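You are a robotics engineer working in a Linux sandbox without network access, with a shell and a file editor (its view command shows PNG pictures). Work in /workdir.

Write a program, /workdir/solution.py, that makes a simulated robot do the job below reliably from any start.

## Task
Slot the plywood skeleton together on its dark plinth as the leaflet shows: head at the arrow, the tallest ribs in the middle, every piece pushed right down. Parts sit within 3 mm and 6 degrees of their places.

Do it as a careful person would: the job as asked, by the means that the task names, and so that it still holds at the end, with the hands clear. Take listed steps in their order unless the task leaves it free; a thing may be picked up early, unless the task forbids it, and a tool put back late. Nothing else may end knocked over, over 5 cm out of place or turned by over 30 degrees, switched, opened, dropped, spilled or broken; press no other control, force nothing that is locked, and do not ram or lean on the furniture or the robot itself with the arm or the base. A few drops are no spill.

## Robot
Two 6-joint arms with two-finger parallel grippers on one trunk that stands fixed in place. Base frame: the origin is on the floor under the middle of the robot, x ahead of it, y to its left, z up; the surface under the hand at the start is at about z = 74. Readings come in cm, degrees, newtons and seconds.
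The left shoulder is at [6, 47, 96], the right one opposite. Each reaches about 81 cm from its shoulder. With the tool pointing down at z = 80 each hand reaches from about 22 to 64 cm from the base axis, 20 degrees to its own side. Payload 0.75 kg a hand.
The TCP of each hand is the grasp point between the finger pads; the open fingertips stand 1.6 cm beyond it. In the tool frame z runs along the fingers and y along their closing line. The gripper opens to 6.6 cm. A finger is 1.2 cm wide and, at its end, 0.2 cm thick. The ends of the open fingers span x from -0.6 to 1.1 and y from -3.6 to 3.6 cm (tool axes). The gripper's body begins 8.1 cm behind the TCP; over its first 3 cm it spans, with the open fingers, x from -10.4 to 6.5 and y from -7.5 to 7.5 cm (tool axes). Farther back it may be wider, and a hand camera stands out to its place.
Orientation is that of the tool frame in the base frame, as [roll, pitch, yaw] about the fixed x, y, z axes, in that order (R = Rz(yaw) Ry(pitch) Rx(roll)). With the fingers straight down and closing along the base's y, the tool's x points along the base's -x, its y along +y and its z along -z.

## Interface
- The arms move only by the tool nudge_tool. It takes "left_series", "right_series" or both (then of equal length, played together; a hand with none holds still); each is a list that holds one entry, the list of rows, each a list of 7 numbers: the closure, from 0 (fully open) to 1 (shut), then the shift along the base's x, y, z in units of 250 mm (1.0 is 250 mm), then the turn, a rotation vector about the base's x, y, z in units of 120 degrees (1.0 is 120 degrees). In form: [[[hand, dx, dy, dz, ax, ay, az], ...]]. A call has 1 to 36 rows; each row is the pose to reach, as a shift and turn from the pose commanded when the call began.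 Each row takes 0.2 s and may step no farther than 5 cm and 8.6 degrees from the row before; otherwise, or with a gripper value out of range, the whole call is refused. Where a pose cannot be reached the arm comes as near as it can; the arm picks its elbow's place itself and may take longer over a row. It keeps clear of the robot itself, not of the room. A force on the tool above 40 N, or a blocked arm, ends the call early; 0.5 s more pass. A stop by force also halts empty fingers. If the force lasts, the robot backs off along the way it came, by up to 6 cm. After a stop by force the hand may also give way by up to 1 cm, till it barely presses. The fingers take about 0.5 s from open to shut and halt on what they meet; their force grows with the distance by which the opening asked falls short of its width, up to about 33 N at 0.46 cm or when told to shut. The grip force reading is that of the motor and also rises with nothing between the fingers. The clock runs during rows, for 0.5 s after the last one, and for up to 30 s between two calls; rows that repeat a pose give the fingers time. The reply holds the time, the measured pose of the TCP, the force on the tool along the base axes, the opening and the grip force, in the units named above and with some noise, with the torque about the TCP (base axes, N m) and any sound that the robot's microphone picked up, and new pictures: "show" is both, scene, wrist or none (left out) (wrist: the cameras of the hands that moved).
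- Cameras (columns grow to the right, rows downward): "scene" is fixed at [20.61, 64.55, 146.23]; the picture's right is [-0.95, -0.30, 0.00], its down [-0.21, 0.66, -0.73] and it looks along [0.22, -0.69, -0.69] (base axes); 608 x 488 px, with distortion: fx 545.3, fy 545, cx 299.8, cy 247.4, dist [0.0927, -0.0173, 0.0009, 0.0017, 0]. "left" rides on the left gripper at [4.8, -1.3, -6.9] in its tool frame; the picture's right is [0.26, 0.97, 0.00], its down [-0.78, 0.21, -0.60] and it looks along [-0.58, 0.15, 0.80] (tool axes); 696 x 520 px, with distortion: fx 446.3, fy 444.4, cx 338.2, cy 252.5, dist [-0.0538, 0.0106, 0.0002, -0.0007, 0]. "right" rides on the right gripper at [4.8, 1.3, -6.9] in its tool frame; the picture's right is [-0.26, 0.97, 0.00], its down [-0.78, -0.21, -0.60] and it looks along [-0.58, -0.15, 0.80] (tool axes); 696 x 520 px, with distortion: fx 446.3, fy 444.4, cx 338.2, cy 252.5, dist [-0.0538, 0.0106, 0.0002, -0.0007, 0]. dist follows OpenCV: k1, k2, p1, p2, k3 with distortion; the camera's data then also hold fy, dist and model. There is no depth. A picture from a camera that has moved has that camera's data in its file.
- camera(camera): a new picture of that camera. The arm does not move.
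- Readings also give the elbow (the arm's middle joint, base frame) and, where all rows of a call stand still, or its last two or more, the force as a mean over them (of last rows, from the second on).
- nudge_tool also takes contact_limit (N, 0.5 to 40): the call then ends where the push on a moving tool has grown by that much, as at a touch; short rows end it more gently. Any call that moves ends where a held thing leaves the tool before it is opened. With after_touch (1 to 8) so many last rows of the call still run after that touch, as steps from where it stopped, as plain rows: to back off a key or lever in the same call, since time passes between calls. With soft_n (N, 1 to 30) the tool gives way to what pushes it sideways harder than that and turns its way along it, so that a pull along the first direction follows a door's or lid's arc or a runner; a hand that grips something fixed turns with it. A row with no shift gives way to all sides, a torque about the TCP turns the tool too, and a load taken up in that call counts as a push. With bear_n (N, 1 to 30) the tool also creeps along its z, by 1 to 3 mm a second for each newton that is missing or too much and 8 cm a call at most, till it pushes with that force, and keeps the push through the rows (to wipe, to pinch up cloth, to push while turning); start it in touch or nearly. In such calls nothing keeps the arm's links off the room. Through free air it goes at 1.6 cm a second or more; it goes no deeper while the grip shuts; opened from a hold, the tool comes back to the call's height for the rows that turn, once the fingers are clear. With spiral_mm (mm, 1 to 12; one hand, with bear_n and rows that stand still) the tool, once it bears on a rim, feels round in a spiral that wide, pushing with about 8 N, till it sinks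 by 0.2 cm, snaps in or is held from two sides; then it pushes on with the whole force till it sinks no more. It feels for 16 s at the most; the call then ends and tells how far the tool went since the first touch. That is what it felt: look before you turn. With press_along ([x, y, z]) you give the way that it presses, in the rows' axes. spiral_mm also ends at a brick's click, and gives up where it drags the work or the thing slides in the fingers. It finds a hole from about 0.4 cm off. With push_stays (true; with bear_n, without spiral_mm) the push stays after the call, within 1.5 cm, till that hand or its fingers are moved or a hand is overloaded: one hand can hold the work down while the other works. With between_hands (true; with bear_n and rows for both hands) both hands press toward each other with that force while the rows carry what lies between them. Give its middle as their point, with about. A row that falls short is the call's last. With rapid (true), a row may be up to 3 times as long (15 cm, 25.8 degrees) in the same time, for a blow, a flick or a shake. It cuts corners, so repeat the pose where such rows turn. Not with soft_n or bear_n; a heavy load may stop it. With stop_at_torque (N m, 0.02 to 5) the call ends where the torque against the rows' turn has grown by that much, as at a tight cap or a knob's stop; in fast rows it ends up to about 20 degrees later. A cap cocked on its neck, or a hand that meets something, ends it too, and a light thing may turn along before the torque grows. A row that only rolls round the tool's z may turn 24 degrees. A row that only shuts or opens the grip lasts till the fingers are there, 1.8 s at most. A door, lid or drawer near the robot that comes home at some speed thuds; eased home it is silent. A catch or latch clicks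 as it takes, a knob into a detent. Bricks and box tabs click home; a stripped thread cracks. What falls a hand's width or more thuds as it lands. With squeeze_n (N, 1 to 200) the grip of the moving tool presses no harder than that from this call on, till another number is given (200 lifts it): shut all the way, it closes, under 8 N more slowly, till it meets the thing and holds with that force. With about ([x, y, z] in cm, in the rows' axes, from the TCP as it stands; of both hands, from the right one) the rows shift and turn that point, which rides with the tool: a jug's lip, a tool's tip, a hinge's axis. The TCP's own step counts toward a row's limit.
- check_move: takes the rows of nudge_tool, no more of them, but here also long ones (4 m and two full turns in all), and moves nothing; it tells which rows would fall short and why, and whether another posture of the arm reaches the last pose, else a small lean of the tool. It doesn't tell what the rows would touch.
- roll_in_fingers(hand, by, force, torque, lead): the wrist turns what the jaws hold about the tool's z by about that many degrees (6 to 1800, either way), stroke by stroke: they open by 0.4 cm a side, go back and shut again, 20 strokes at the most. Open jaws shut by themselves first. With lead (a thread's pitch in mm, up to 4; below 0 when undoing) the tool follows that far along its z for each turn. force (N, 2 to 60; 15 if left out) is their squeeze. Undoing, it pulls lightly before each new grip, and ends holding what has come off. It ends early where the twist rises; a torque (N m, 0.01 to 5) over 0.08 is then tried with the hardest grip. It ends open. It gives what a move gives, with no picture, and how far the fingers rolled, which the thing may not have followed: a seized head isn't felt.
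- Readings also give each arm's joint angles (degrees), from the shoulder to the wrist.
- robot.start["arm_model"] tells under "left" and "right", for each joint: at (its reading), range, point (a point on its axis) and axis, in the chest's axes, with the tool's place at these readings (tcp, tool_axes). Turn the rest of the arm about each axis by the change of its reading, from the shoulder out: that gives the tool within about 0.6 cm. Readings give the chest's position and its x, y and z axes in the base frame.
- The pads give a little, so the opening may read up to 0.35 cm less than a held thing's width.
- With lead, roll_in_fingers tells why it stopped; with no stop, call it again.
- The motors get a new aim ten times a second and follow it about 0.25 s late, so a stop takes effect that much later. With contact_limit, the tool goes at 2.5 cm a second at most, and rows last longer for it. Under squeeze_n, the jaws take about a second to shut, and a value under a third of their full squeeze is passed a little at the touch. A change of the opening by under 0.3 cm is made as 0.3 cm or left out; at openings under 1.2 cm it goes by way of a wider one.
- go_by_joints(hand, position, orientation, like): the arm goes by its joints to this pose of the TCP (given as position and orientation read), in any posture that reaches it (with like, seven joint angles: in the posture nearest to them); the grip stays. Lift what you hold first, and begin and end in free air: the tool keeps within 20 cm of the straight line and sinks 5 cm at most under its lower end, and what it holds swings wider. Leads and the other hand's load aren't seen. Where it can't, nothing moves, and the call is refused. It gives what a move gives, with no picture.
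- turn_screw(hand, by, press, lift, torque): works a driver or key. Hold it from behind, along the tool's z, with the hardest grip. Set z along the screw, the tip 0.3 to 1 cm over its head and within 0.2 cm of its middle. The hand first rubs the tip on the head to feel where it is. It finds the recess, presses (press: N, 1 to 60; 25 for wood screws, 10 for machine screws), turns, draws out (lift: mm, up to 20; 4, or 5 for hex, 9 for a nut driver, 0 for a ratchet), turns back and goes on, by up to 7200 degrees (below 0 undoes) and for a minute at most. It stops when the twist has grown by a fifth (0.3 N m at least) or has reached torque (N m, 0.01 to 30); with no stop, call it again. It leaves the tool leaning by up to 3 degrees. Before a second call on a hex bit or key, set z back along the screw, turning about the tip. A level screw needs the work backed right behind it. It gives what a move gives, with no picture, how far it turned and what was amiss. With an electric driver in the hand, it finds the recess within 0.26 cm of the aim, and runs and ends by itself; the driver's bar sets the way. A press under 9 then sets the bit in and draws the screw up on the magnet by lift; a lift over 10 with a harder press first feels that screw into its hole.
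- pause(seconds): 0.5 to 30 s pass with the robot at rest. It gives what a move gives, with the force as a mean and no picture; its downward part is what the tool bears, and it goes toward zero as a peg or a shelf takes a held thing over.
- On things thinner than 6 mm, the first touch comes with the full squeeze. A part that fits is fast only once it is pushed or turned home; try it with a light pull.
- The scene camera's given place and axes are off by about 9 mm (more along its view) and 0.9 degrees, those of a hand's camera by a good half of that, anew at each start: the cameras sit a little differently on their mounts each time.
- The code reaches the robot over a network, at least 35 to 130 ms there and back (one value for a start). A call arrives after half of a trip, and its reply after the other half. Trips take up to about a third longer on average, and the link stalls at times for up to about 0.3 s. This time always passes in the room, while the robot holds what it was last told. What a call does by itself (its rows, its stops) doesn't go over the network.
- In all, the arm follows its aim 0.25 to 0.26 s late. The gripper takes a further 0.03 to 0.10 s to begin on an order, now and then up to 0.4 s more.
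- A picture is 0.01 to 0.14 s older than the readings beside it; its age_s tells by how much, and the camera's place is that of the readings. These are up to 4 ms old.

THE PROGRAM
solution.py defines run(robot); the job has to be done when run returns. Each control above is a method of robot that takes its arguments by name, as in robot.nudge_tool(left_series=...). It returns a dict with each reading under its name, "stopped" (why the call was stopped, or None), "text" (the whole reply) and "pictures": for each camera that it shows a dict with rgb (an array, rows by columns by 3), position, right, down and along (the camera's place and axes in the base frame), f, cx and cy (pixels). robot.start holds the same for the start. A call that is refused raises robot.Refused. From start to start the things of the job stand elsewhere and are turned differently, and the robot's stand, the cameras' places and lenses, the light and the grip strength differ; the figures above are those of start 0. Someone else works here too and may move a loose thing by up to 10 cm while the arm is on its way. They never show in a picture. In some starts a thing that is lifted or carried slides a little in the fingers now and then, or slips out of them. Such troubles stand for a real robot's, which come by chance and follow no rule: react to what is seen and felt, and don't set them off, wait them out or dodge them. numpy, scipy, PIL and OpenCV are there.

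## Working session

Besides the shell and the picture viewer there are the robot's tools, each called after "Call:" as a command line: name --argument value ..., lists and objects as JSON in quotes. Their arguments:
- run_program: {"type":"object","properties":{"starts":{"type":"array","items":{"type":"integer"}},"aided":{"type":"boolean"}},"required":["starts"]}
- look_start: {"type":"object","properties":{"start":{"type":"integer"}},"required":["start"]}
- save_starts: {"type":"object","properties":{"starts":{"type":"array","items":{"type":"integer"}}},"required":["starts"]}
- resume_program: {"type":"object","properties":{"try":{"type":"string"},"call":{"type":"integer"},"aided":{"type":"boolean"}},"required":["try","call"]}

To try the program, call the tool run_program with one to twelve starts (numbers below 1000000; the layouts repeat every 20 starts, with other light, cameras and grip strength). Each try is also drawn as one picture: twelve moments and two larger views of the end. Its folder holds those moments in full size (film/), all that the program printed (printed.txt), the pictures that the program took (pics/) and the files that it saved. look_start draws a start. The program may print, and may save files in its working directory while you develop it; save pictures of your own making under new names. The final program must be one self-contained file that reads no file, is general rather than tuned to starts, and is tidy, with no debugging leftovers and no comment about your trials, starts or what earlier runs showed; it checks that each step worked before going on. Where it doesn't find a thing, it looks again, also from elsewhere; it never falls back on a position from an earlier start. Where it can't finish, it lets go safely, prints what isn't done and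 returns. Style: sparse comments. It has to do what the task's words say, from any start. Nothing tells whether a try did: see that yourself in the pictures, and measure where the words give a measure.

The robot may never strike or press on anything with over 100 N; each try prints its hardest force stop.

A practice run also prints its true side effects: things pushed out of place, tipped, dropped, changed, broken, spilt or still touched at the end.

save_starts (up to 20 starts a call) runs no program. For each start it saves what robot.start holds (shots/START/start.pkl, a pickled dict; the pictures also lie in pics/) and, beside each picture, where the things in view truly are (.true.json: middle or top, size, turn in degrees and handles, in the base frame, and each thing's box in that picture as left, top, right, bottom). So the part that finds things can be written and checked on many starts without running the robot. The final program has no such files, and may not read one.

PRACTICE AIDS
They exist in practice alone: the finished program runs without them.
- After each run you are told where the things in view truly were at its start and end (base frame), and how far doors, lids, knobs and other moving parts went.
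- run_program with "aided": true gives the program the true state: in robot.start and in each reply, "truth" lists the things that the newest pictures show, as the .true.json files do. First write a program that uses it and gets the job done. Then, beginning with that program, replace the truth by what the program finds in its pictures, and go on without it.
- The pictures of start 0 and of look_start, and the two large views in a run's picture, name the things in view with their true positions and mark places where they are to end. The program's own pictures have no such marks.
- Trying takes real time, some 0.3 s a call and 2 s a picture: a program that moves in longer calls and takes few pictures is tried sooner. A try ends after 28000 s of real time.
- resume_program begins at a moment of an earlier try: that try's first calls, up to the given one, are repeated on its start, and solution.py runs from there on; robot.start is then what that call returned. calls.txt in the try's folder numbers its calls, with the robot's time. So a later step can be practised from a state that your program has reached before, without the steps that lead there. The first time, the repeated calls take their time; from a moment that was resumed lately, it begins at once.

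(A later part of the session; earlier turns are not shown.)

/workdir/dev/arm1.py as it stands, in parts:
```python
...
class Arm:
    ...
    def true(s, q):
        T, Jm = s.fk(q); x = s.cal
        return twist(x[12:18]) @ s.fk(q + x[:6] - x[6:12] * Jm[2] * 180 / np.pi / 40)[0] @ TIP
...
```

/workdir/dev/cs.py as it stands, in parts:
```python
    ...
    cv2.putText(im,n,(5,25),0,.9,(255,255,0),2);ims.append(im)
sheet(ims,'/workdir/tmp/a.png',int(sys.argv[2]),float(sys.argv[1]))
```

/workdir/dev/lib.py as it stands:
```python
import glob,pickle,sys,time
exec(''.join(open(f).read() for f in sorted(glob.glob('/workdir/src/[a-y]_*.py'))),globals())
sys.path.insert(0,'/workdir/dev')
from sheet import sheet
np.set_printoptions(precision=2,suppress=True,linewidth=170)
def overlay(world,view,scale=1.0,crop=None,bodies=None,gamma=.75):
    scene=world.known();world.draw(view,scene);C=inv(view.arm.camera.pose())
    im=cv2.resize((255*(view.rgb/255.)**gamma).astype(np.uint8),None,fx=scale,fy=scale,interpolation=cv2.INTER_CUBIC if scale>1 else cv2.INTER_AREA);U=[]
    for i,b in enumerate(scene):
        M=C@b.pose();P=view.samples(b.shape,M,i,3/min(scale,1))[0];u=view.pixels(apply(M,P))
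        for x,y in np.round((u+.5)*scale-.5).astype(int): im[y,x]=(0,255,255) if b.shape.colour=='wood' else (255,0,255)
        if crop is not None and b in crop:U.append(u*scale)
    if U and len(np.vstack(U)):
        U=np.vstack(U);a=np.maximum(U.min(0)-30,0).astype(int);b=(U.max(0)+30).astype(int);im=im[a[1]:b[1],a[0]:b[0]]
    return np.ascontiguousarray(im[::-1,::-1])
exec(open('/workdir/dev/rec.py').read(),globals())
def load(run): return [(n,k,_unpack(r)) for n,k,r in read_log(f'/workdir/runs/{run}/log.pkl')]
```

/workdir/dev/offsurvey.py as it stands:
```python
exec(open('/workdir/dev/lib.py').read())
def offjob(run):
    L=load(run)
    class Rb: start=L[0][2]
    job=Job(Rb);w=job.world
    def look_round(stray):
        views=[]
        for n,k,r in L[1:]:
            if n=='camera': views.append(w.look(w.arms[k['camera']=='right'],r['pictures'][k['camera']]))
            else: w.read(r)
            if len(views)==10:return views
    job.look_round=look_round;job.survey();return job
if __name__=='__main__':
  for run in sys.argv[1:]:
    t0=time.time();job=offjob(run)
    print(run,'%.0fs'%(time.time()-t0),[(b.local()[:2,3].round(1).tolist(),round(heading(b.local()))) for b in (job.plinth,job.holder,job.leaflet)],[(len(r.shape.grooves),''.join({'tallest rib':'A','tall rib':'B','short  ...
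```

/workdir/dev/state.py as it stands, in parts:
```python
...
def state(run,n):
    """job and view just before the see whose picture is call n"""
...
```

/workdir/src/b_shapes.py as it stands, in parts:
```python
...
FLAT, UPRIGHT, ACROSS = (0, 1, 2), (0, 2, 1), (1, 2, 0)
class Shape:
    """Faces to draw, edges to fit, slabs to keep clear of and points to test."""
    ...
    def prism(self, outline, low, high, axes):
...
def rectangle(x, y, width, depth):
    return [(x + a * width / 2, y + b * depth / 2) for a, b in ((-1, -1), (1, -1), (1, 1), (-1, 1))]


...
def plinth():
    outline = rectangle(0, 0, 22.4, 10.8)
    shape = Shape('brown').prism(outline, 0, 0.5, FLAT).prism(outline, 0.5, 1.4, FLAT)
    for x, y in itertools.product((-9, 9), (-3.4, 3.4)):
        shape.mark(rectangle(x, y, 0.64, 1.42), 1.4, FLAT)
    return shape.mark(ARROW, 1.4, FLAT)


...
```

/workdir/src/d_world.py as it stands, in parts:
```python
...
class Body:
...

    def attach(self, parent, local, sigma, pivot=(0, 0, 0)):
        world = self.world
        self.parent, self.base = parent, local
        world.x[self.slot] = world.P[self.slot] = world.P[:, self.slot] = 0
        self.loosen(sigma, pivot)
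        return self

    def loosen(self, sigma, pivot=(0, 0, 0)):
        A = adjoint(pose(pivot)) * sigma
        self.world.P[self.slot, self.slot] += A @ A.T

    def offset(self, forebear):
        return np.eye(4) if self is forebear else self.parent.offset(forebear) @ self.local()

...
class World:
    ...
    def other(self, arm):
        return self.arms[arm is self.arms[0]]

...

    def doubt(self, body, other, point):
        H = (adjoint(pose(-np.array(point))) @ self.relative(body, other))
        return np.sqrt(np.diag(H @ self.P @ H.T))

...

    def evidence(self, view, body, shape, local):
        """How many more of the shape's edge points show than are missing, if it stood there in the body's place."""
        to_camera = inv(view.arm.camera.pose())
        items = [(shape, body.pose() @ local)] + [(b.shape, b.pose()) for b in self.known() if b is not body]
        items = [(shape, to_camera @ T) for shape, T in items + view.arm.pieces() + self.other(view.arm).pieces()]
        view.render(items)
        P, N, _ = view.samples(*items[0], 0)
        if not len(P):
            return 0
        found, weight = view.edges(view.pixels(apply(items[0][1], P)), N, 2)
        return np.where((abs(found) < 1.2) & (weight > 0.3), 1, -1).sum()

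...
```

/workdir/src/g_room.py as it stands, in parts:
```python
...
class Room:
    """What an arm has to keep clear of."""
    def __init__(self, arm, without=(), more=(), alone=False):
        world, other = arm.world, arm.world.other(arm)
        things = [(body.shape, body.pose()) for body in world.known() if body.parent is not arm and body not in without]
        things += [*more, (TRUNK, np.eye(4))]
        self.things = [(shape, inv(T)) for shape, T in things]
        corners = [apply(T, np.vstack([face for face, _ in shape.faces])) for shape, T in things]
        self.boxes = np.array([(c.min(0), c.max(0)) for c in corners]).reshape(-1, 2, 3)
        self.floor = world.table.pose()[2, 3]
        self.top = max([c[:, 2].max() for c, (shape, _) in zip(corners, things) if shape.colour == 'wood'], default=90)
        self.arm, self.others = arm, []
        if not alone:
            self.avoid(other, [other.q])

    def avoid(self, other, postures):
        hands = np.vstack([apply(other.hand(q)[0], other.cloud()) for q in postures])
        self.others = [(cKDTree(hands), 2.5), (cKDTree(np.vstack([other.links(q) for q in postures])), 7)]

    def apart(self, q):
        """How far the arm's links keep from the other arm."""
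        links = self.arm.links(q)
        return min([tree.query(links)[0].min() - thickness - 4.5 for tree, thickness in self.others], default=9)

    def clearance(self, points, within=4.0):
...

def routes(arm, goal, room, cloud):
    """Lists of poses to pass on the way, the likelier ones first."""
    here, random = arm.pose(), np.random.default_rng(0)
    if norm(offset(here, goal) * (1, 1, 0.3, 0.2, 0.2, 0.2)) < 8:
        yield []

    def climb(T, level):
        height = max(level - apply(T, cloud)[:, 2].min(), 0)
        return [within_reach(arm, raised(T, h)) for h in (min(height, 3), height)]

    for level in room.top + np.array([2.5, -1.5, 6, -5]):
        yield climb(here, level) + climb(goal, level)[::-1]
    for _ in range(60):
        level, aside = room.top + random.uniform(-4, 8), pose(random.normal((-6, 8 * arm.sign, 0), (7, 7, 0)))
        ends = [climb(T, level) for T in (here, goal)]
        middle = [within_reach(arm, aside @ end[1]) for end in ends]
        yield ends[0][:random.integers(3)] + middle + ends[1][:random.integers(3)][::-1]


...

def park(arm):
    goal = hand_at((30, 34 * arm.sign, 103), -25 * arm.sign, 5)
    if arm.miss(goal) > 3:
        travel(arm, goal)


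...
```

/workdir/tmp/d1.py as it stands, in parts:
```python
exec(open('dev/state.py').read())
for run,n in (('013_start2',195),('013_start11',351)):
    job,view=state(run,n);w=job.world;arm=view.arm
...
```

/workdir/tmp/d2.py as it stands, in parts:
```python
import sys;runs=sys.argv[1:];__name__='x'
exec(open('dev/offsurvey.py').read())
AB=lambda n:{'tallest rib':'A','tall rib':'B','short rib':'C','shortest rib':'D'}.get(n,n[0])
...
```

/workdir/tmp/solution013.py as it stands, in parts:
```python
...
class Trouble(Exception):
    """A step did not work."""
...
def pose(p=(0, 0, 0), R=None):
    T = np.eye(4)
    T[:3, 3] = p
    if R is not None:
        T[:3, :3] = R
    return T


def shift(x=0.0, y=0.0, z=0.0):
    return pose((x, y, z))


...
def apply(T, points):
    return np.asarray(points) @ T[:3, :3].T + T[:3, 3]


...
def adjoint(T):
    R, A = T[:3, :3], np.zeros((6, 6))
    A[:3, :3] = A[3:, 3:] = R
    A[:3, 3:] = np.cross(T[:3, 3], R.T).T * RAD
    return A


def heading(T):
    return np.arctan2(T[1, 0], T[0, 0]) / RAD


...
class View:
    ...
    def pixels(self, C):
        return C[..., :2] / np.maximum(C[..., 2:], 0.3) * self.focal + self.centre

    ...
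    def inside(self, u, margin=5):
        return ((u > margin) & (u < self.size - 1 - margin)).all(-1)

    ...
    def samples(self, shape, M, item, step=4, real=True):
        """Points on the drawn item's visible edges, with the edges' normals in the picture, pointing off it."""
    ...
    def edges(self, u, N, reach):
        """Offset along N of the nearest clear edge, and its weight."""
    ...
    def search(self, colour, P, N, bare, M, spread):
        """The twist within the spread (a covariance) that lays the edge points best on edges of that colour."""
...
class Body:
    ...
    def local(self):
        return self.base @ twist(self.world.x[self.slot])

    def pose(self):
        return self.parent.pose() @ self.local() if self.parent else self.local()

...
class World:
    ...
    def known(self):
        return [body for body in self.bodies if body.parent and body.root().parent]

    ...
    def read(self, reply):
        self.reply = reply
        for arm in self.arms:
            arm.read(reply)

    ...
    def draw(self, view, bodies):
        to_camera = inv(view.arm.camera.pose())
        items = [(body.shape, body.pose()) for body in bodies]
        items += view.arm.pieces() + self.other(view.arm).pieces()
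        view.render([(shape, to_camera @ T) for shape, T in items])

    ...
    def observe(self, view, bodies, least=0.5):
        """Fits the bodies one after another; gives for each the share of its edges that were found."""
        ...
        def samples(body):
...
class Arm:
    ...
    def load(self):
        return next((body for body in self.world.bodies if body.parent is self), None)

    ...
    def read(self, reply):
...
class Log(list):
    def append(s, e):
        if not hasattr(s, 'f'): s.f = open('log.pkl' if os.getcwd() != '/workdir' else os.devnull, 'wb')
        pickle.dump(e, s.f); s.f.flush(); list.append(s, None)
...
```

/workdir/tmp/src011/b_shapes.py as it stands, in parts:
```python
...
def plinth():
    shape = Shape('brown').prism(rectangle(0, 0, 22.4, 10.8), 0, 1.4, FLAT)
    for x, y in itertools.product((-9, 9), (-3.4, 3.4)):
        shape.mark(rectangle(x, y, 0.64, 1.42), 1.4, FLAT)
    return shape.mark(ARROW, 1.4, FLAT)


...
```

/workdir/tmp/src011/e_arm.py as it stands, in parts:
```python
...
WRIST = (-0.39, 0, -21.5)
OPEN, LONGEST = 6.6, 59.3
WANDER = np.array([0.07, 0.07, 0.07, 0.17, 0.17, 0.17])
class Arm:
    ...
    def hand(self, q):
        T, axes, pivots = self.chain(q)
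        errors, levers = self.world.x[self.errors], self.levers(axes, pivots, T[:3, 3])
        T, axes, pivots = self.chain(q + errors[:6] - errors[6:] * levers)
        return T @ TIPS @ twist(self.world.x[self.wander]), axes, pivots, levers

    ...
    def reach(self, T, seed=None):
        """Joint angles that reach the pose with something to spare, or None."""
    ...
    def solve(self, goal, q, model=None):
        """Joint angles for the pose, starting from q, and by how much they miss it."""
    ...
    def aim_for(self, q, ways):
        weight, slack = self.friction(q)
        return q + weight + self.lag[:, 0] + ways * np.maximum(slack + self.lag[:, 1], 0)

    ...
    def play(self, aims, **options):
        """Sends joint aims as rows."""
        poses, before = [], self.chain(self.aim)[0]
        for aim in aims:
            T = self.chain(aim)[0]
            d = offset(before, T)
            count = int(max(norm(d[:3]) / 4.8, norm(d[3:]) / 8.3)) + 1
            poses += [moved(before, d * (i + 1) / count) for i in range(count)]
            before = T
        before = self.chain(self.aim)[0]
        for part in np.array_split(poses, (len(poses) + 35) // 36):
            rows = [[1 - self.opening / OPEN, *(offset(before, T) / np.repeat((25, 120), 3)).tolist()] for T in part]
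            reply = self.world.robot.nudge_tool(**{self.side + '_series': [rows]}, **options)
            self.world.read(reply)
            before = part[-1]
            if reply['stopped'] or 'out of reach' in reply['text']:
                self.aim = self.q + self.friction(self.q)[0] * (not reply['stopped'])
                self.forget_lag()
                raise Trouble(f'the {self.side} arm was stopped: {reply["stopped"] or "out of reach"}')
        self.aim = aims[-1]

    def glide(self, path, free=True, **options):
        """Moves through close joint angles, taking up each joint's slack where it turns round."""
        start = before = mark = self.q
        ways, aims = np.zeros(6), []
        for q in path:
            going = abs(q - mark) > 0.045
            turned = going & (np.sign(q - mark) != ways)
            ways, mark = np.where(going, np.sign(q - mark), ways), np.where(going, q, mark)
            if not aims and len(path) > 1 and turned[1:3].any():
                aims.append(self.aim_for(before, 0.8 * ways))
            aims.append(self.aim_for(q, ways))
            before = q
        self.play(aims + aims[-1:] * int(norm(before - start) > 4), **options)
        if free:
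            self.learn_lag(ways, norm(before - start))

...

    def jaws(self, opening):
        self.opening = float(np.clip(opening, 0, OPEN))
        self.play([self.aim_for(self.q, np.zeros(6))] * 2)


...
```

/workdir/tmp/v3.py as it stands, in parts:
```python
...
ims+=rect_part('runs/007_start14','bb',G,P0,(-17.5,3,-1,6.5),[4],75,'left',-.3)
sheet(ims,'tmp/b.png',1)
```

```bash
cd /workdir && cat > tmp/d3.py <<'E'
exec(open('dev/state.py').read())
ims=[]
for run,n in (('013_start12',32),('013_start6',45),('013_start10',37)):
    job,view=state(run,n);w=job.world
    print(w.observe(view,[job.plinth]).values())
    C=inv(view.arm.camera.pose());M=C@job.plinth.pose();sc=w.known();w.draw(view,sc)
    P,N,bare=view.samples(job.plinth.shape,M,sc.index(job.plinth));u=view.pixels(apply(M,P));f,wt=view.edges(u,N,2)
    for z in (0,.5,1.4):
        k=abs(P[:,2]-z)<.01;print(z,k.sum(),np.median(f[k]).round(2),np.mean(abs(f[k])<.9).round(2),np.mean(wt[k]>.3).round(2))
    c=np.median(u[abs(P[:,2]-.5)<.01],0);c=u[abs(P[:,2]-.5)<.01][norm(u[abs(P[:,2]-.5)<.01]-c,axis=1).argmin()].astype(int)
    im=overlay(w,view,4,gamma=.5)[::-1,::-1];x,y=np.clip(c*4,200,view.size*4-200);ims.append(np.ascontiguousarray(im[y-150:y+150,x-200:x+200][::-1,::-1]))
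cv2.imwrite('tmp/a.png',np.hstack(ims)[...,::-1])
E
python tmp/d3.py
```

```text
dict_values([np.float64(1.0)])
0 0 nan nan nan
0.5 0 nan nan nan
1.4 63 -0.01 1.0 1.0
numpy/_core/fromnumeric.py:3860: RuntimeWarning: Mean of empty slice.
  return _methods._mean(a, axis=axis, dtype=dtype,
numpy/_core/_methods.py:144: RuntimeWarning: invalid value encountered in scalar divide
  ret = ret.dtype.type(ret / rcount)
numpy/_core/_methods.py:136: RuntimeWarning: invalid value encountered in divide
  ret = um.true_divide(
Traceback (most recent call last):
  File "/workdir/tmp/d3.py", line 10, in <module>
    c=np.median(u[abs(P[:,2]-.5)<.01],0);c=u[abs(P[:,2]-.5)<.01][norm(u[abs(P[:,2]-.5)<.01]-c,axis=1).argmin()].astype(int)
                                                                 ~~~~~~~~~~~~~~~~~~~~~~~~~~~~~~~~~~~~~~~~~~~^^
ValueError: attempt to get argmin of an empty sequence
```

View /workdir/tmp/a.png

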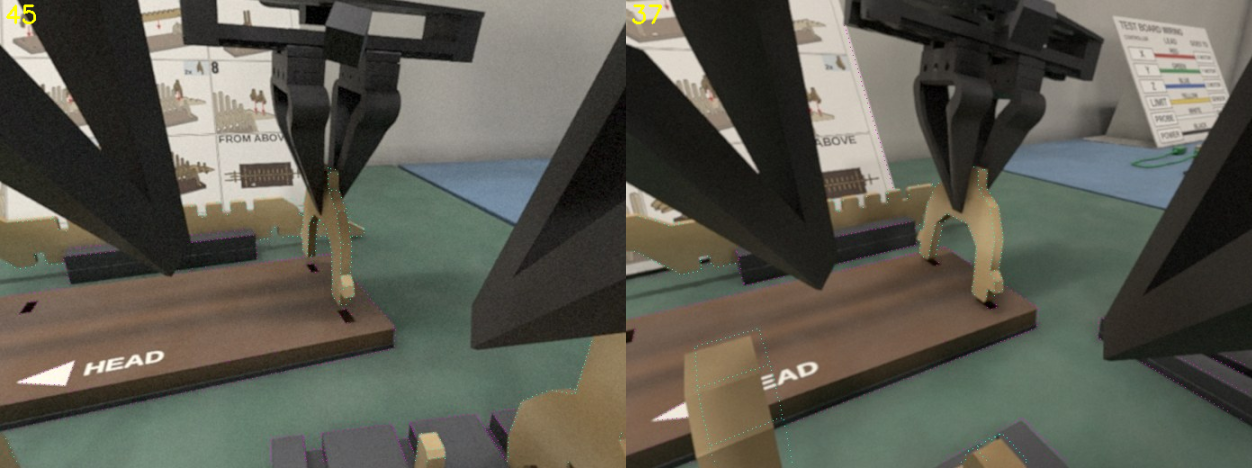

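```bash
cd /workdir && sed -i "s/('013_start12',32)/('013_start12',33)/" tmp/d3.py && python tmp/d3.py 2>&1 | tail -12; cat > tmp/d4.py <<'E'
import sys;__name__='x'
exec(open('dev/offsurvey.py').read())
_o=World.observe
def observe(w,view,bodies,least=.5):
    s=_o(w,view,bodies,least);b=bodies[0]
    if abs(view.reply['time_s']-18.1)<.1 and least==.88:
        M=inv(view.arm.camera.pose())@b.pose();sc=w.known();w.draw(view,sc)
        P,N,bare=view.samples(b.shape,M,sc.index(b));u=view.pixels(apply(M,P));f,wt=view.edges(u,N,2)
        for z in (0,.5,1.4):
            k=abs(P[:,2]-z)<.01;print(z,k.sum(),np.median(f[k]).round(2),np.mean(abs(f[k])<.9).round(2),np.mean(wt[k]>.3).round(2))
        cv2.imwrite('tmp/b.png',overlay(w,view,2.5,[b],gamma=.5)[...,::-1]);sys.exit()
    return s
World.observe=observe
offjob('013_start12')
E
python tmp/d4.py 2>&1 | tail -3
```

```text
dict_values([np.float64(0.7609427609427609)])
0 58 -0.36 1.0 1.0
0.5 68 1.01 0.09 0.74
1.4 165 -0.14 0.99 1.0
Traceback (most recent call last):
  File "/workdir/tmp/d3.py", line 4, in <module>
    job,view=state(run,n);w=job.world
             ~~~~~^^^^^^^
  File "<string>", line 5, in state
  File "<string>", line 22, in read_states
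FileNotFoundError: [Errno 2] No such file or directory: '/workdir/runs/013_start6/states.pkl'
0 3 -0.16 1.0 1.0
0.5 26 0.27 0.77 0.85
1.4 79 -0.04 0.94 0.92
```

View /workdir/tmp/b.png

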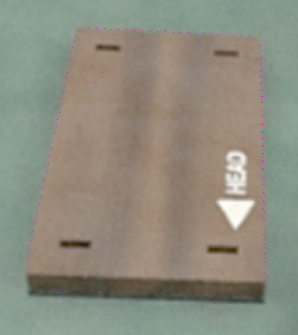

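```bash
cd /workdir && cat > tmp/d3.py <<'E'
exec(open('dev/state.py').read())
import re
for run in ('013_start12','013_start3','013_start11','013_start2'):
  ns=[int(l.split()[0]) for l in open(f'runs/{run}/trace.txt') if re.search(r' see . \d\d err',l)][1:4:2]
  for n in ns:
    job,view=state(run,n);w=job.world;w.observe(view,[job.plinth])
    M=inv(view.arm.camera.pose())@job.plinth.pose();sc=w.known();w.draw(view,sc);eye=inv(M)[:3,3]
    y=5.4*np.sign(eye[1]);z=np.arange(-.2,1.65,.05);x=np.arange(-11,11,.2)
    P=np.stack(np.broadcast_arrays(x[:,None],y,z),-1);u=view.pixels(apply(M,P)).astype(np.float32)
    ok=(view.at(view.item,u[:,8:-8])==sc.index(job.plinth)).all(1)&view.inside(u).all(1)
    if ok.sum()<10: continue
    prof=cv2.remap(view.rgb,u[ok][...,0],u[ok][...,1],cv2.INTER_LINEAR)[...,0].mean(0)
    print(run,n,eye.round(),' '.join('%d'%v for v in prof))
print(z)
E
python tmp/d3.py 2>&1 | tail -12
```

```text
013_start12 33 [ -0. -22.  14.] 54 52 50 47 38 20 10 9 10 11 14 21 23 19 17 19 19 20 21 21 22 23 23 24 25 26 26 26 27 27 29 44 73 89 90 90 90
013_start12 36 [ -0. -22.  14.] 58 56 54 51 39 21 11 10 11 12 16 24 24 20 19 21 22 23 23 24 25 25 26 26 27 28 28 29 29 29 32 51 80 95 96 96 96
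013_start3 33 [  3. -15.  11.] 55 53 51 48 43 33 21 14 12 13 15 18 21 21 18 18 18 18 19 19 20 20 21 21 22 23 23 24 25 26 28 38 58 77 85 87 88
013_start3 36 [  3. -15.  11.] 54 52 50 45 38 27 16 12 12 13 16 20 22 19 17 17 18 18 19 19 19 20 20 21 22 23 23 24 25 26 29 43 64 80 85 87 87
013_start11 37 [-15.  -2.  14.] 87 87 87 87 87 87 87 87 87 87 87 87 87 88 88 88 88 88 88 88 88 88 88 88 87 86 86 84 83 81 79 77 75 73 70 68 67
013_start11 40 [-15.  -2.  14.] 93 93 93 93 94 94 94 94 94 94 94 94 94 94 94 94 94 95 95 94 94 94 94 94 93 93 92 91 89 88 86 83 81 78 76 74 72
013_start2 33 [-15.   2.  14.] 78 78 78 78 78 78 78 78 78 78 78 78 78 78 78 78 78 78 78 78 78 78 78 77 77 76 75 74 72 70 68 66 64 62 59 57 55
013_start2 36 [-15.   2.  14.] 88 88 88 88 88 87 87 87 87 87 87 87 87 87 87 87 87 88 88 87 87 87 87 86 86 85 84 82 81 79 76 74 71 68 66 63 61
[-0.2  -0.15 -0.1  -0.05 -0.    0.05  0.1   0.15  0.2   0.25  0.3   0.35  0.4   0.45  0.5   0.55  0.6   0.65  0.7   0.75  0.8   0.85  0.9   0.95  1.    1.05  1.1   1.15
  1.2   1.25  1.3   1.35  1.4   1.45  1.5   1.55  1.6 ]
```

```bash
cd /workdir && python - <<'E'
p='src/b_shapes.py';s=open(p).read()
s=s.replace("""    outline = rectangle(0, 0, 22.4, 10.8)
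    shape = Shape('brown').prism(outline, 0, 0.5, FLAT).prism(outline, 0.5, 1.4, FLAT)
""","""    shape = Shape('brown').prism(rectangle(0, 0, 22.4, 10.8), 0, 1.4, FLAT)
    shape.edges = shape.edges[shape.edges[:, :2, 2].min(1) > 1]  # a dark band makes the lower edges unreliable
""")
open(p,'w').write(s)
E
cat > tmp/d5.py <<'E'
import sys;runs=sys.argv[1:];__name__='x'
exec(open('dev/offsurvey.py').read())
def name_parts(*a): return []
for run in runs:
    t0=time.time()
    try: job=offjob(run)
    except Trouble as e: print(run,e);continue
    print(run,'%.0fs'%(time.time()-t0),[(b.local()[:2,3].round(1).tolist(),round(heading(b.local()),1)) for b in (job.plinth,job.holder)],[len(r.shape.grooves) for r in job.racks],job.world.table.pose()[2,3].round(2),flush=True)
E
(python tmp/d5.py 013_start{1,12,3,2,4} 011_start{0,14,5} > tmp/o1.txt 2>&1 &  python tmp/d5.py 013_start{6,8,10,11,13} 011_start{7,9,3} > tmp/o2.txt 2>&1; wait); cat tmp/o1.txt tmp/o2.txt; python - <<'E'
import json,glob
for n in (1,12,3,2,4,0,14,5,6,8,10,11,13,7,9):
    T=[t for f in glob.glob(f'/workdir/shots/{n}/pics/*.true.json') for d in [json.load(open(f))] for t in (d if isinstance(d,list) else d.get('things',d.get('truth'))) if t['name']=='dark plinth']
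    print(n,T[0]['centre'][:2],T[0]['yaw'],end='; ')
E
```

```text
013_start1 18s [([43.5, -8.7], np.float64(-87.0)), ([54.6, -2.8], np.float64(-95.0))] [8, 7] 74.11
013_start12 21s [([42.0, 0.9], np.float64(-82.6)), ([54.8, 5.3], np.float64(-84.1))] [8, 7] 73.91
013_start3 20s [([41.1, 5.6], np.float64(-86.6)), ([57.7, 8.7], np.float64(-98.7))] [8, 7] 74.05
013_start2 18s [([52.3, -4.1], np.float64(-88.6)), ([63.5, -7.3], np.float64(-83.0))] [7, 8] 74.07
013_start4 18s [([49.1, 12.1], np.float64(-93.9)), ([59.2, 9.3], np.float64(-89.6))] [7, 8] 73.91
011_start0 18s [([47.4, -6.4], np.float64(-96.3)), ([59.2, -7.9], np.float64(-88.4))] [7, 8] 74.21
011_start14 18s [([48.2, -3.5], np.float64(-89.7)), ([58.9, 7.3], np.float64(-95.4))] [7, 8] 74.04
011_start5 17s [([43.9, -4.7], np.float64(-87.8)), ([55.9, 0.7], np.float64(-87.9))] [8, 7] 74.01
013_start6 19s [([48.5, -4.5], np.float64(-84.9)), ([59.3, -2.3], np.float64(-84.0))] [8, 7] 74.22
013_start8 17s [([44.0, 5.7], np.float64(-96.9)), ([57.0, 5.8], np.float64(-87.6))] [7, 8] 74.19
013_start10 17s [([48.7, -6.7], np.float64(-95.1)), ([59.9, -11.4], np.float64(-93.0))] [7, 8] 74.02
013_start11 18s [([48.9, -12.2], np.float64(-82.1)), ([60.5, -3.5], np.float64(-82.6))] [8, 7] 74.12
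013_start13 18s [([47.9, 6.8], np.float64(-97.9)), ([59.1, 8.2], np.float64(-92.0))] [7, 8] 74.03
011_start7 16s [([42.1, 6.1], np.float64(-96.4)), ([55.5, 14.6], np.float64(-103.4))] [7, 8] 74.26
011_start9 18s [([47.6, -13.6], np.float64(-99.2)), ([58.9, -10.9], np.float64(-90.0))] [7, 8] 73.99
011_start3 18s [([41.1, 5.7], np.float64(-86.6)), ([57.8, 8.8], np.float64(-98.7))] [8, 7] 74.09
1 [42.8, -9.0] -87.0; 12 [42.1, 0.5] -83.0; 3 [41.6, 5.8] -86.0; 2 [51.9, -4.1] -89.0; 4 [48.8, 11.8] -94.0; 0 [47.2, -5.7] -96.0; 14 [47.9, -4.1] -90.0; 5 [43.5, -4.3] -87.0; 6 [48.3, -4.2] -85.0; 8 [43.3, 5.8] -97.0; 10 [48.8, -6.3] -95.0; 11 [48.1, -12.0] -82.0; 13 [48.2, 7.3] -98.0; 7 [42.2, 5.4] -97.0; 9 [47.5, -13.7] -99.0; 
```

```bash
cd /workdir && cat > solution.py <<'E'
import numpy as np
def run(robot):
    def go(rows, **k):
        rows = (np.array(rows) / [1, 25, 25, 25, 120, 120, 120]).tolist()
        r = robot.nudge_tool(left_series=[rows], **k)
        T = robot.camera(camera='right')['truth']
        print(r['time_s'], r['left_position'], r['left_finger_gap'], r['left_grasp_force'], r['stopped'], [(t['name'][0], t['centre'][2]) for t in T if t['name'][:4] in ('pair', 'back') or t['name'] == 'tail bone'])
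    go([[1,-.05,-.38,0,0,0,0]]*2)
    go([[1,0,0,0,0,0,0]]*4, squeeze_n=1)
    for i in range(6): go([[1,0,0,-.3,0,0,0]]*2)
    go([[1,0,0,0,0,0,0]]*4, squeeze_n=200)
    for i in range(4): go([[1,0,0,-.2,0,0,0]]*2)
E
```

```text
(no output)
```

Call:
resume_program --try "013_start13" --call 466 --aided true

```text
start 13: the program ran to its end; ended at 673 s after 26 calls; force stops 0; side effects: dn tail0 is still touched; picture: runs/020_start13/film.png
truly, at the start (base frame, cm): dark plinth middle [48.2, 7.3, 74.7], turned -98.0 degrees; pair of legs middle [32.0, 6.2, 78.0], turned -89.0 degrees; pair of legs middle [32.3, 0.5, 78.0], turned -92.0 degrees; backbone middle [59.3, 7.6, 77.0], turned -92.0 degrees; shortest rib middle [31.6, 24.2, 78.0], turned -89.0 degrees; short rib middle [31.9, -13.9, 78.9], turned -92.0 degrees; tall rib middle [31.8, 13.4, 79.8], turned -89.0 degrees; tallest rib middle [31.4, 31.4, 80.7], turned -89.0 degrees; tallest rib middle [32.1, -6.7, 80.7], turned -92.0 degrees; tall rib middle [31.8, -17.5, 79.8], turned -92.0 degrees; short rib middle [31.7, 17.0, 78.9], turned -89.0 degrees; shortest rib middle [31.9, 9.8, 78.0], turned -89.0 degrees; tail bone middle [31.5, 27.8, 76.5], turned -89.0 degrees; tail bone middle [32.0, -10.3, 76.5], turned -92.0 degrees; neck crosspiece middle [32.2, -3.1, 75.9], turned -92.0 degrees; skull half middle [31.6, 20.6, 76.3], turned 1.0 degrees
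truly, at the end (base frame, cm): dark plinth middle [48.2, 7.3, 74.7], turned -98.0 degrees; pair of legs middle [47.0, -1.8, 78.0], turned -98.0 degrees; pair of legs middle [49.3, 16.2, 78.1], turned -98.0 degrees; backbone middle [48.0, 5.7, 81.6], turned -97.0 degrees; shortest rib middle [47.2, -0.1, 81.7], turned -97.0 degrees; short rib middle [47.4, 1.8, 82.8], turned -97.0 degrees; tall rib middle [48.4, 9.6, 84.4], turned -97.0 degrees; tallest rib middle [48.2, 7.6, 85.1], turned -97.0 degrees; tallest rib middle [47.9, 5.6, 84.9], turned -97.0 degrees; tall rib middle [47.7, 3.7, 83.8], turned -97.0 degrees; short rib middle [48.7, 11.7, 83.7], turned -97.0 degrees; shortest rib middle [49.0, 13.7, 83.0], turned -99.0 degrees; tail bone middle [46.7, -4.6, 81.0], turned -98.0 degrees; tail bone middle [46.4, -6.9, 79.8], turned -97.0 degrees; neck crosspiece middle [32.2, -3.1, 75.9], turned -92.0 degrees; skull half middle [31.6, 20.4, 76.3], turned 1.0 degrees
659.6 [46.23, -4.05, 85.36] 0.49 33.5 None [('p', 78.0), ('p', 78.0), ('b', 80.8), ('t', 82.4), ('t', 80.2)]
661.0 [46.25, -4.12, 85.32] 0.58 3.4 None [('p', 78.0), ('p', 78.0), ('b', 80.8), ('t', 82.4), ('t', 80.2)]
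662.1 [46.26, -4.14, 85.29] 0.58 3.5 None [('p', 78.0), ('p', 78.0), ('b', 80.8), ('t', 82.4), ('t', 80.2)]
663.1 [46.26, -4.12, 84.75] 0.58 4.1 None [('p', 78.0), ('p', 78.0), ('b', 80.8), ('t', 81.8), ('t', 80.2)]
664.1 [46.29, -4.21, 84.65] 0.58 3.5 None [('p', 78.0), ('p', 78.0), ('b', 80.8), ('t', 81.7), ('t', 80.2)]
665.1 [46.3, -4.22, 84.19] 0.58 3.9 None [('p', 78.0), ('p', 78.0), ('b', 80.8), ('t', 81.2), ('t', 80.2)]
666.8 [46.37, -4.35, 83.84] 0.59 3.0 None [('p', 78.0), ('p', 78.1), ('b', 80.8), ('t', 81.2), ('t', 80.2)]
667.9 [46.35, -4.3, 83.78] 0.59 2.6 None [('p', 78.0), ('p', 78.0), ('b', 80.8), ('t', 81.2), ('t', 80.2)]
669.3 [46.34, -4.39, 83.6] 0.52 32.8 None [('p', 78.0), ('p', 78.1), ('b', 81.3), ('t', 81.1), ('t', 79.9)]
670.3 [46.34, -4.41, 83.61] 0.52 32.9 None [('p', 78.0), ('p', 78.0), ('b', 81.3), ('t', 81.1), ('t', 79.9)]
671.4 [46.34, -4.5, 83.52] 0.52 32.8 None [('p', 78.0), ('p', 78.1), ('b', 81.6), ('t', 81.0), ('t', 79.8)]
672.4 [46.33, -4.51, 83.52] 0.52 33.0 None [('p', 78.0), ('p', 78.1), ('b', 81.6), ('t', 81.0), ('t', 79.8)]
673.4 [46.34, -4.52, 83.52] 0.52 33.1 None [('p', 78.0), ('p', 78.1), ('b', 81.6), ('t', 81.0), ('t', 79.8)]
```

```bash
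cd /workdir && cat > solution.py <<'E'
import numpy as np
def run(robot):
    def go(rows, **k):
        rows = (np.array(rows) / [1, 25, 25, 25, 120, 120, 120]).tolist()
        r = robot.nudge_tool(right_series=[rows], **k)
        T = robot.camera(camera='left')['truth']
        print(r['time_s'], r['right_position'], r['right_finger_gap'], r['right_grasp_force'], r['stopped'], [(t['name'][0], t['centre'][2]) for t in T if t['name'][:4] in ('pair', 'back') or t['name'] == 'tail bone'])
    go([[1,0,0,0,0,0,0]]*2, squeeze_n=1)
    go([[1,0,0,-z,0,0,0] for z in (.3,.6,.9,1.2,1.5)])
    for i in range(4): go([[1,0,0,-.25,0,0,0]]*2)
    go([[1,0,0,z,0,0,0] for z in (.5,1,1.5,2,2.5,3,3.5)])
E
```

```text
(no output)
```

Call:
resume_program --try "013_start13" --call 430 --aided true

```text
start 13: the program ran to its end; ended at 617 s after 14 calls; force stops 0; side effects: dn tail1 is still touched; picture: runs/021_start13/film.png
truly, at the start (base frame, cm): dark plinth middle [48.2, 7.3, 74.7], turned -98.0 degrees; pair of legs middle [32.0, 6.2, 78.0], turned -89.0 degrees; pair of legs middle [32.3, 0.5, 78.0], turned -92.0 degrees; backbone middle [59.3, 7.6, 77.0], turned -92.0 degrees; shortest rib middle [31.6, 24.2, 78.0], turned -89.0 degrees; short rib middle [31.9, -13.9, 78.9], turned -92.0 degrees; tall rib middle [31.8, 13.4, 79.8], turned -89.0 degrees; tallest rib middle [31.4, 31.4, 80.7], turned -89.0 degrees; tallest rib middle [32.1, -6.7, 80.7], turned -92.0 degrees; tall rib middle [31.8, -17.5, 79.8], turned -92.0 degrees; short rib middle [31.7, 17.0, 78.9], turned -89.0 degrees; shortest rib middle [31.9, 9.8, 78.0], turned -89.0 degrees; tail bone middle [31.5, 27.8, 76.5], turned -89.0 degrees; tail bone middle [32.0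, -10.3, 76.5], turned -92.0 degrees; neck crosspiece middle [32.2, -3.1, 75.9], turned -92.0 degrees; skull half middle [31.6, 20.6, 76.3], turned 1.0 degrees
truly, at the end (base frame, cm): dark plinth middle [48.2, 7.3, 74.7], turned -98.0 degrees; pair of legs middle [47.0, -1.6, 78.0], turned -98.0 degrees; pair of legs middle [49.4, 16.2, 78.0], turned -98.0 degrees; backbone middle [48.0, 6.1, 80.8], turned -98.0 degrees; shortest rib middle [47.2, 0.4, 81.5], turned -98.0 degrees; short rib middle [47.5, 2.4, 82.4], turned -98.0 degrees; tall rib middle [48.6, 10.3, 83.3], turned -98.0 degrees; tallest rib middle [48.3, 8.3, 84.2], turned -98.0 degrees; tallest rib middle [48.1, 6.3, 84.2], turned -98.0 degrees; tall rib middle [47.8, 4.3, 83.3], turned -97.0 degrees; short rib middle [48.9, 12.3, 82.4], turned -98.0 degrees; shortest rib middle [49.1, 14.2, 81.5], turned -100.0 degrees; tail bone middle [31.5, 27.6, 76.5], turned -89.0 degrees; tail bone middle [46.2, -6.9, 81.7], turned -97.0 degrees; neck crosspiece middle [32.2, -3.1, 75.9], turned -92.0 degrees; skull half middle [31.6, 20.4, 76.3], turned 1.0 degrees
608.9 [45.92, -6.83, 84.81] 0.58 3.4 None [('p', 78.0), ('p', 78.0), ('b', 80.8), ('t', 76.5), ('t', 81.9)]
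610.5 [45.97, -6.68, 84.33] 0.58 3.2 None [('p', 78.0), ('p', 78.0), ('b', 80.8), ('t', 76.5), ('t', 81.4)]
611.5 [45.96, -6.71, 84.12] 0.58 3.1 None [('p', 78.0), ('p', 78.0), ('b', 80.8), ('t', 76.5), ('t', 81.2)]
612.5 [45.96, -6.69, 83.98] 0.58 4.3 None [('p', 78.0), ('p', 78.0), ('b', 80.8), ('t', 76.5), ('t', 81.0)]
613.5 [45.94, -6.67, 83.73] 0.58 3.6 None [('p', 78.0), ('p', 78.0), ('b', 80.8), ('t', 76.5), ('t', 80.8)]
614.5 [45.93, -6.68, 83.44] 0.58 3.9 None [('p', 78.0), ('p', 78.0), ('b', 80.8), ('t', 76.5), ('t', 80.5)]
616.6 [45.52, -6.87, 84.78] 0.58 2.5 None [('p', 78.0), ('p', 78.0), ('b', 80.8), ('t', 76.5), ('t', 81.7)]
```

```bash
cd /workdir && sed -i 's/for z in (.3,.6,.9,1.2,1.5)/for z in np.arange(.3,2.5,.3)/; s/range(4)/range(5)/; s/(.5,1,1.5,2,2.5,3,3.5)/np.arange(.5,5,.5)/' solution.py
```

```text
(no output)
```

Call:
resume_program --try "013_start13" --call 430 --aided true

```text
start 13: the program ran to its end; ended at 620 s after 16 calls; force stops 0; side effects: dn tail1 is still touched; picture: runs/022_start13/film.png
truly, at the start (base frame, cm): dark plinth middle [48.2, 7.3, 74.7], turned -98.0 degrees; pair of legs middle [32.0, 6.2, 78.0], turned -89.0 degrees; pair of legs middle [32.3, 0.5, 78.0], turned -92.0 degrees; backbone middle [59.3, 7.6, 77.0], turned -92.0 degrees; shortest rib middle [31.6, 24.2, 78.0], turned -89.0 degrees; short rib middle [31.9, -13.9, 78.9], turned -92.0 degrees; tall rib middle [31.8, 13.4, 79.8], turned -89.0 degrees; tallest rib middle [31.4, 31.4, 80.7], turned -89.0 degrees; tallest rib middle [32.1, -6.7, 80.7], turned -92.0 degrees; tall rib middle [31.8, -17.5, 79.8], turned -92.0 degrees; short rib middle [31.7, 17.0, 78.9], turned -89.0 degrees; shortest rib middle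 [31.9, 9.8, 78.0], turned -89.0 degrees; tail bone middle [31.5, 27.8, 76.5], turned -89.0 degrees; tail bone middle [32.0, -10.3, 76.5], turned -92.0 degrees; neck crosspiece middle [32.2, -3.1, 75.9], turned -92.0 degrees; skull half middle [31.6, 20.6, 76.3], turned 1.0 degrees
truly, at the end (base frame, cm): dark plinth middle [48.2, 7.3, 74.7], turned -98.0 degrees; pair of legs middle [46.9, -1.6, 78.2], turned -98.0 degrees; pair of legs middle [49.4, 16.2, 78.0], turned -98.0 degrees; backbone middle [47.9, 6.1, 80.9], turned -98.0 degrees; shortest rib middle [47.0, 0.4, 81.6], turned -99.0 degrees; short rib middle [47.3, 2.4, 82.5], turned -98.0 degrees; tall rib middle [48.5, 10.3, 83.3], turned -98.0 degrees; tallest rib middle [48.1, 8.3, 84.3], turned -98.0 degrees; tallest rib middle [47.8, 6.3, 84.3], turned -98.0 degrees; tall rib middle [47.6, 4.4, 83.4], turned -98.0 degrees; short rib middle [48.8, 12.3, 82.4], turned -99.0 degrees; shortest rib middle [49.1, 14.2, 81.5], turned -100.0 degrees; tail bone middle [31.5, 27.6, 76.5], turned -89.0 degrees; tail bone middle [45.9, -6.8, 81.8], turned -97.0 degrees; neck crosspiece middle [32.2, -3.1, 75.9], turned -92.0 degrees; skull half middle [31.6, 20.4, 76.3], turned 1.0 degrees
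608.9 [45.92, -6.83, 84.81] 0.58 3.4 None [('p', 78.0), ('p', 78.0), ('b', 80.8), ('t', 76.5), ('t', 81.9)]
611.1 [45.98, -6.61, 83.5] 0.58 4.0 None [('p', 78.0), ('p', 78.0), ('b', 80.8), ('t', 76.5), ('t', 80.5)]
612.1 [45.94, -6.66, 83.09] 0.58 3.9 None [('p', 78.0), ('p', 78.0), ('b', 80.9), ('t', 76.5), ('t', 80.2)]
613.1 [45.94, -6.65, 83.04] 0.58 3.8 None [('p', 78.0), ('p', 78.0), ('b', 81.0), ('t', 76.5), ('t', 80.1)]
614.1 [45.95, -6.6, 83.0] 0.58 3.3 None [('p', 78.0), ('p', 78.1), ('b', 81.1), ('t', 76.5), ('t', 80.1)]
615.6 [45.93, -6.71, 82.57] 0.59 3.3 None [('p', 78.0), ('p', 78.0), ('b', 81.1), ('t', 76.5), ('t', 80.1)]
616.6 [45.95, -6.67, 82.48] 0.59 4.3 None [('p', 78.0), ('p', 78.1), ('b', 81.2), ('t', 76.5), ('t', 80.0)]
619.5 [45.38, -6.83, 84.25] 0.59 2.9 None [('p', 78.2), ('p', 78.0), ('b', 80.9), ('t', 76.5), ('t', 81.8)]
```

```bash
cd /workdir
cp -r src tmp/src013 && python - <<'E'
def sub(p,a,b,cnt=1):
    s=open(p).read();assert s.count(a)>=1,(p,a);open(p,'w').write(s.replace(a,b) if cnt==0 else s.replace(a,b,cnt))
def between(p,a,b,new):
    s=open(p).read();i=s.index(a);j=s.index(b,i) if b else len(s);open(p,'w').write(s[:i]+new+s[j:])
p='src/d_world.py'
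sub(p,"def attach(self, parent, local, sigma, pivot=(0, 0, 0)):","def attach(self, parent, local, sigma, frame=np.eye(4)):")
sub(p,"self.loosen(sigma, pivot)","self.loosen(sigma, frame)")
sub(p,"""    def loosen(self, sigma, pivot=(0, 0, 0)):
        A = adjoint(pose(pivot)) * sigma""","""    def loosen(self, sigma, frame=np.eye(4)):
        A = adjoint(frame) * sigma""")
between(p,"    def doubt(self, body","    def observe","")
sub(p,"def evidence(self, view, body, shape, local):","def evidence(self, view, body, shape, local=np.eye(4)):")

p='src/e_arm.py'
sub(p,"""            reply = self.world.robot.nudge_tool(**{self.side + '_series': [rows]}, **options)
""","""            try:
                reply = self.world.robot.nudge_tool(**{self.side + '_series': [rows]}, **options)
            except self.world.robot.Refused as refusal:
                raise Trouble(f'a move of the {self.side} arm was refused: {refusal}')
""")
sub(p,"""        self.aim = aims[-1]

    def glide(self, path, free=True, **options):""","""        self.aim = aims[-1]
        if self.load() and self.gap < EMPTY:
            raise Trouble(f'the {self.load().name} slipped out of the fingers')

    def glide(self, path, free=True):""")
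sub(p,"int(norm(before - start) > 4), **options)","int(norm(before - start) > 4))")
sub(p,"OPEN, LONGEST = 6.6, 59.3","OPEN, EMPTY, LONGEST = 6.6, 0.2, 59.3")
sub(p,"""    def jaws(self, opening):
        self.opening = float(np.clip(opening, 0, OPEN))
        self.play([self.aim_for(self.q, np.zeros(6))] * 2)
""","""    def jaws(self, opening, squeeze=200):
        self.opening = float(np.clip(opening, 0, OPEN))
        self.play([self.aim_for(self.q, np.zeros(6))] * 2, squeeze_n=squeeze)

    def open(self):
        if self.gap < OPEN - 0.5:
            self.jaws(OPEN)
""")

p='src/g_room.py'
sub(p,"""        self.top = max([c[:, 2].max() for c, (shape, _) in zip(corners, things) if shape.colour == 'wood'], default=90)
""","""        self.top = max([self.floor + 13] + [c[:, 2].max() for c, (s, _) in zip(corners, things) if s.colour == 'wood'])
""")
sub(p,"""    def avoid(self, other, postures):
        hands = np.vstack([apply(other.hand(q)[0], other.cloud()) for q in postures])
        self.others = [(cKDTree(hands), 2.5), (cKDTree(np.vstack([other.links(q) for q in postures])), 7)]
""","""    def avoid(self, other, postures, close=False):
        hands = np.vstack([apply(other.hand(q)[0], other.cloud(loaded=not close)) for q in postures])
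        links = np.vstack([other.links(q) for q in postures])
        self.others = [(cKDTree(hands), 0.7 if close else 2.5), (cKDTree(links), 7)]
""")
between(p,"def routes(","def park(",'''def climb(arm, room, cloud, q):
    """Postures that lead up from q, each step where there is most room, and how low the hand reaches in each."""
    def step(x, y):
        after = arm.solve(within_reach(arm, shift(x, y, 2.5) @ T), postures[-1])[0]
        return room.clearance(apply(arm.hand(after)[0], cloud), 2.4) - 0.1 * np.hypot(x, y), after

    postures, bottoms = [q], []
    while True:
        T = arm.hand(postures[-1])[0]
        bottoms.append(apply(T, cloud)[:, 2].min())
        if bottoms[-1] > room.top + 7 or len(postures) > 10:
            return postures, np.array(bottoms)
        steps = [step(0, 0)]
        steps += [step(x, y) for x, y in ((0.7, 0), (-0.7, 0), (0, 0.7), (0, -0.7)) if steps[0][0] < 2.3]
        postures.append(max(steps, key=lambda item: item[0])[1])


def routes(arm, end, room, cloud):
    """Lists of postures from here to the end, the better ones first. A load is carried as low as may be."""
    distance = norm(offset(arm.pose(), arm.hand(end)[0]) * (1, 1, 0.3, 0.2, 0.2, 0.2))
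    if distance < 10:
        yield [arm.q, end]
    climbs, random = [climb(arm, room, cloud, q) for q in (arm.q, end)], np.random.default_rng(0)

    def up_to(level):
        return [postures[:1 + (bottoms < level).sum()] for postures, bottoms in climbs]

    low = np.arange(max(bottoms[0] for _, bottoms in climbs) - 0.5, room.top + 7, 2.5)
    for level in [*low[:9 * bool(arm.load())], room.top + 2, room.top + 6, *low]:
        out, back = up_to(level)
        yield out + back[::-1]
    for _ in range(40):
        ends, aside = up_to(room.top + random.uniform(-8, 8)), pose(random.normal((-6, 8 * arm.sign, 2), (7, 7, 3)))
        middle = [arm.solve(within_reach(arm, aside @ arm.hand(way[-1])[0]), way[-1])[0] for way in ends]
        yield ends[0] + middle + ends[1][::-1]


def paced(arm, corners, room, cloud, margins, wanted):
    """Rows of joint angles through the corners, shorter where things are near; None if the way is not free."""
    marks = np.array([apply(arm.hand(q)[0], box((0, 6), (0, 6), (0, -20))) for q in corners])
    lengths = np.maximum(norm(np.diff(marks, axis=0), axis=2).max(1), abs(np.diff(corners, axis=0)).max(1) / 2.2)
    along = np.r_[0, np.cumsum(lengths + 1e-6)]
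    path, s, step = [], 0, 0.8
    while s < along[-1]:
        s = min(s + step, along[-1])
        path.append(np.array([np.interp(s, along, angles) for angles in np.transpose(corners)]))
        free = min(room.clearance(apply(arm.hand(path[-1])[0], cloud)), room.apart(path[-1]))
        if free < min(wanted, margins[0] - 0.25 + 0.1 * s, margins[1] - 0.25 + 0.1 * (along[-1] - s)):
            return None
        step = min(np.clip(free, 0.8, 3.4), step + 0.7, 0.8 + 0.4 * (along[-1] - s))
    return path


def travel(arm, goal):
    end = arm.reach(goal)
    if end is None:
        raise Trouble(f'the {arm.side} arm cannot reach there')
    room, cloud = Room(arm), arm.cloud()
    margins = [min(room.clearance(apply(T, cloud)), room.apart(q)) for T, q in ((arm.pose(), arm.q), (goal, end))]
    for wanted in (1.8, 0.7):
        for corners in routes(arm, end, room, cloud):
            if path := paced(arm, corners, room, cloud, margins, wanted):
                return arm.glide(path)
        margins = np.subtract(margins, 0.3)
    raise Trouble(f'the {arm.side} arm finds no free way')


def first_free(arm, poses, room, cloud, wanted):
    for T in (within_reach(arm, T) for T in poses):
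        if room.clearance(apply(T, cloud)) > wanted and arm.reach(T) is not None:
            return T
    raise Trouble(f'the {arm.side} arm finds no room there')


''')
E
python - <<'E'
exec(open('/workdir/dev/lib.py').read())
import json
s=pickle.load(open('/workdir/shots/0/start.pkl','rb'));print(s['arm_model']['left']['range'])
E
```

```text
[[-175.0, 175.0], [-104.0, 70.0], [0.0, 0.0], [2.0, 178.0], [-175.0, 175.0], [-105.0, 126.0], [-175.0, 175.0]]
```

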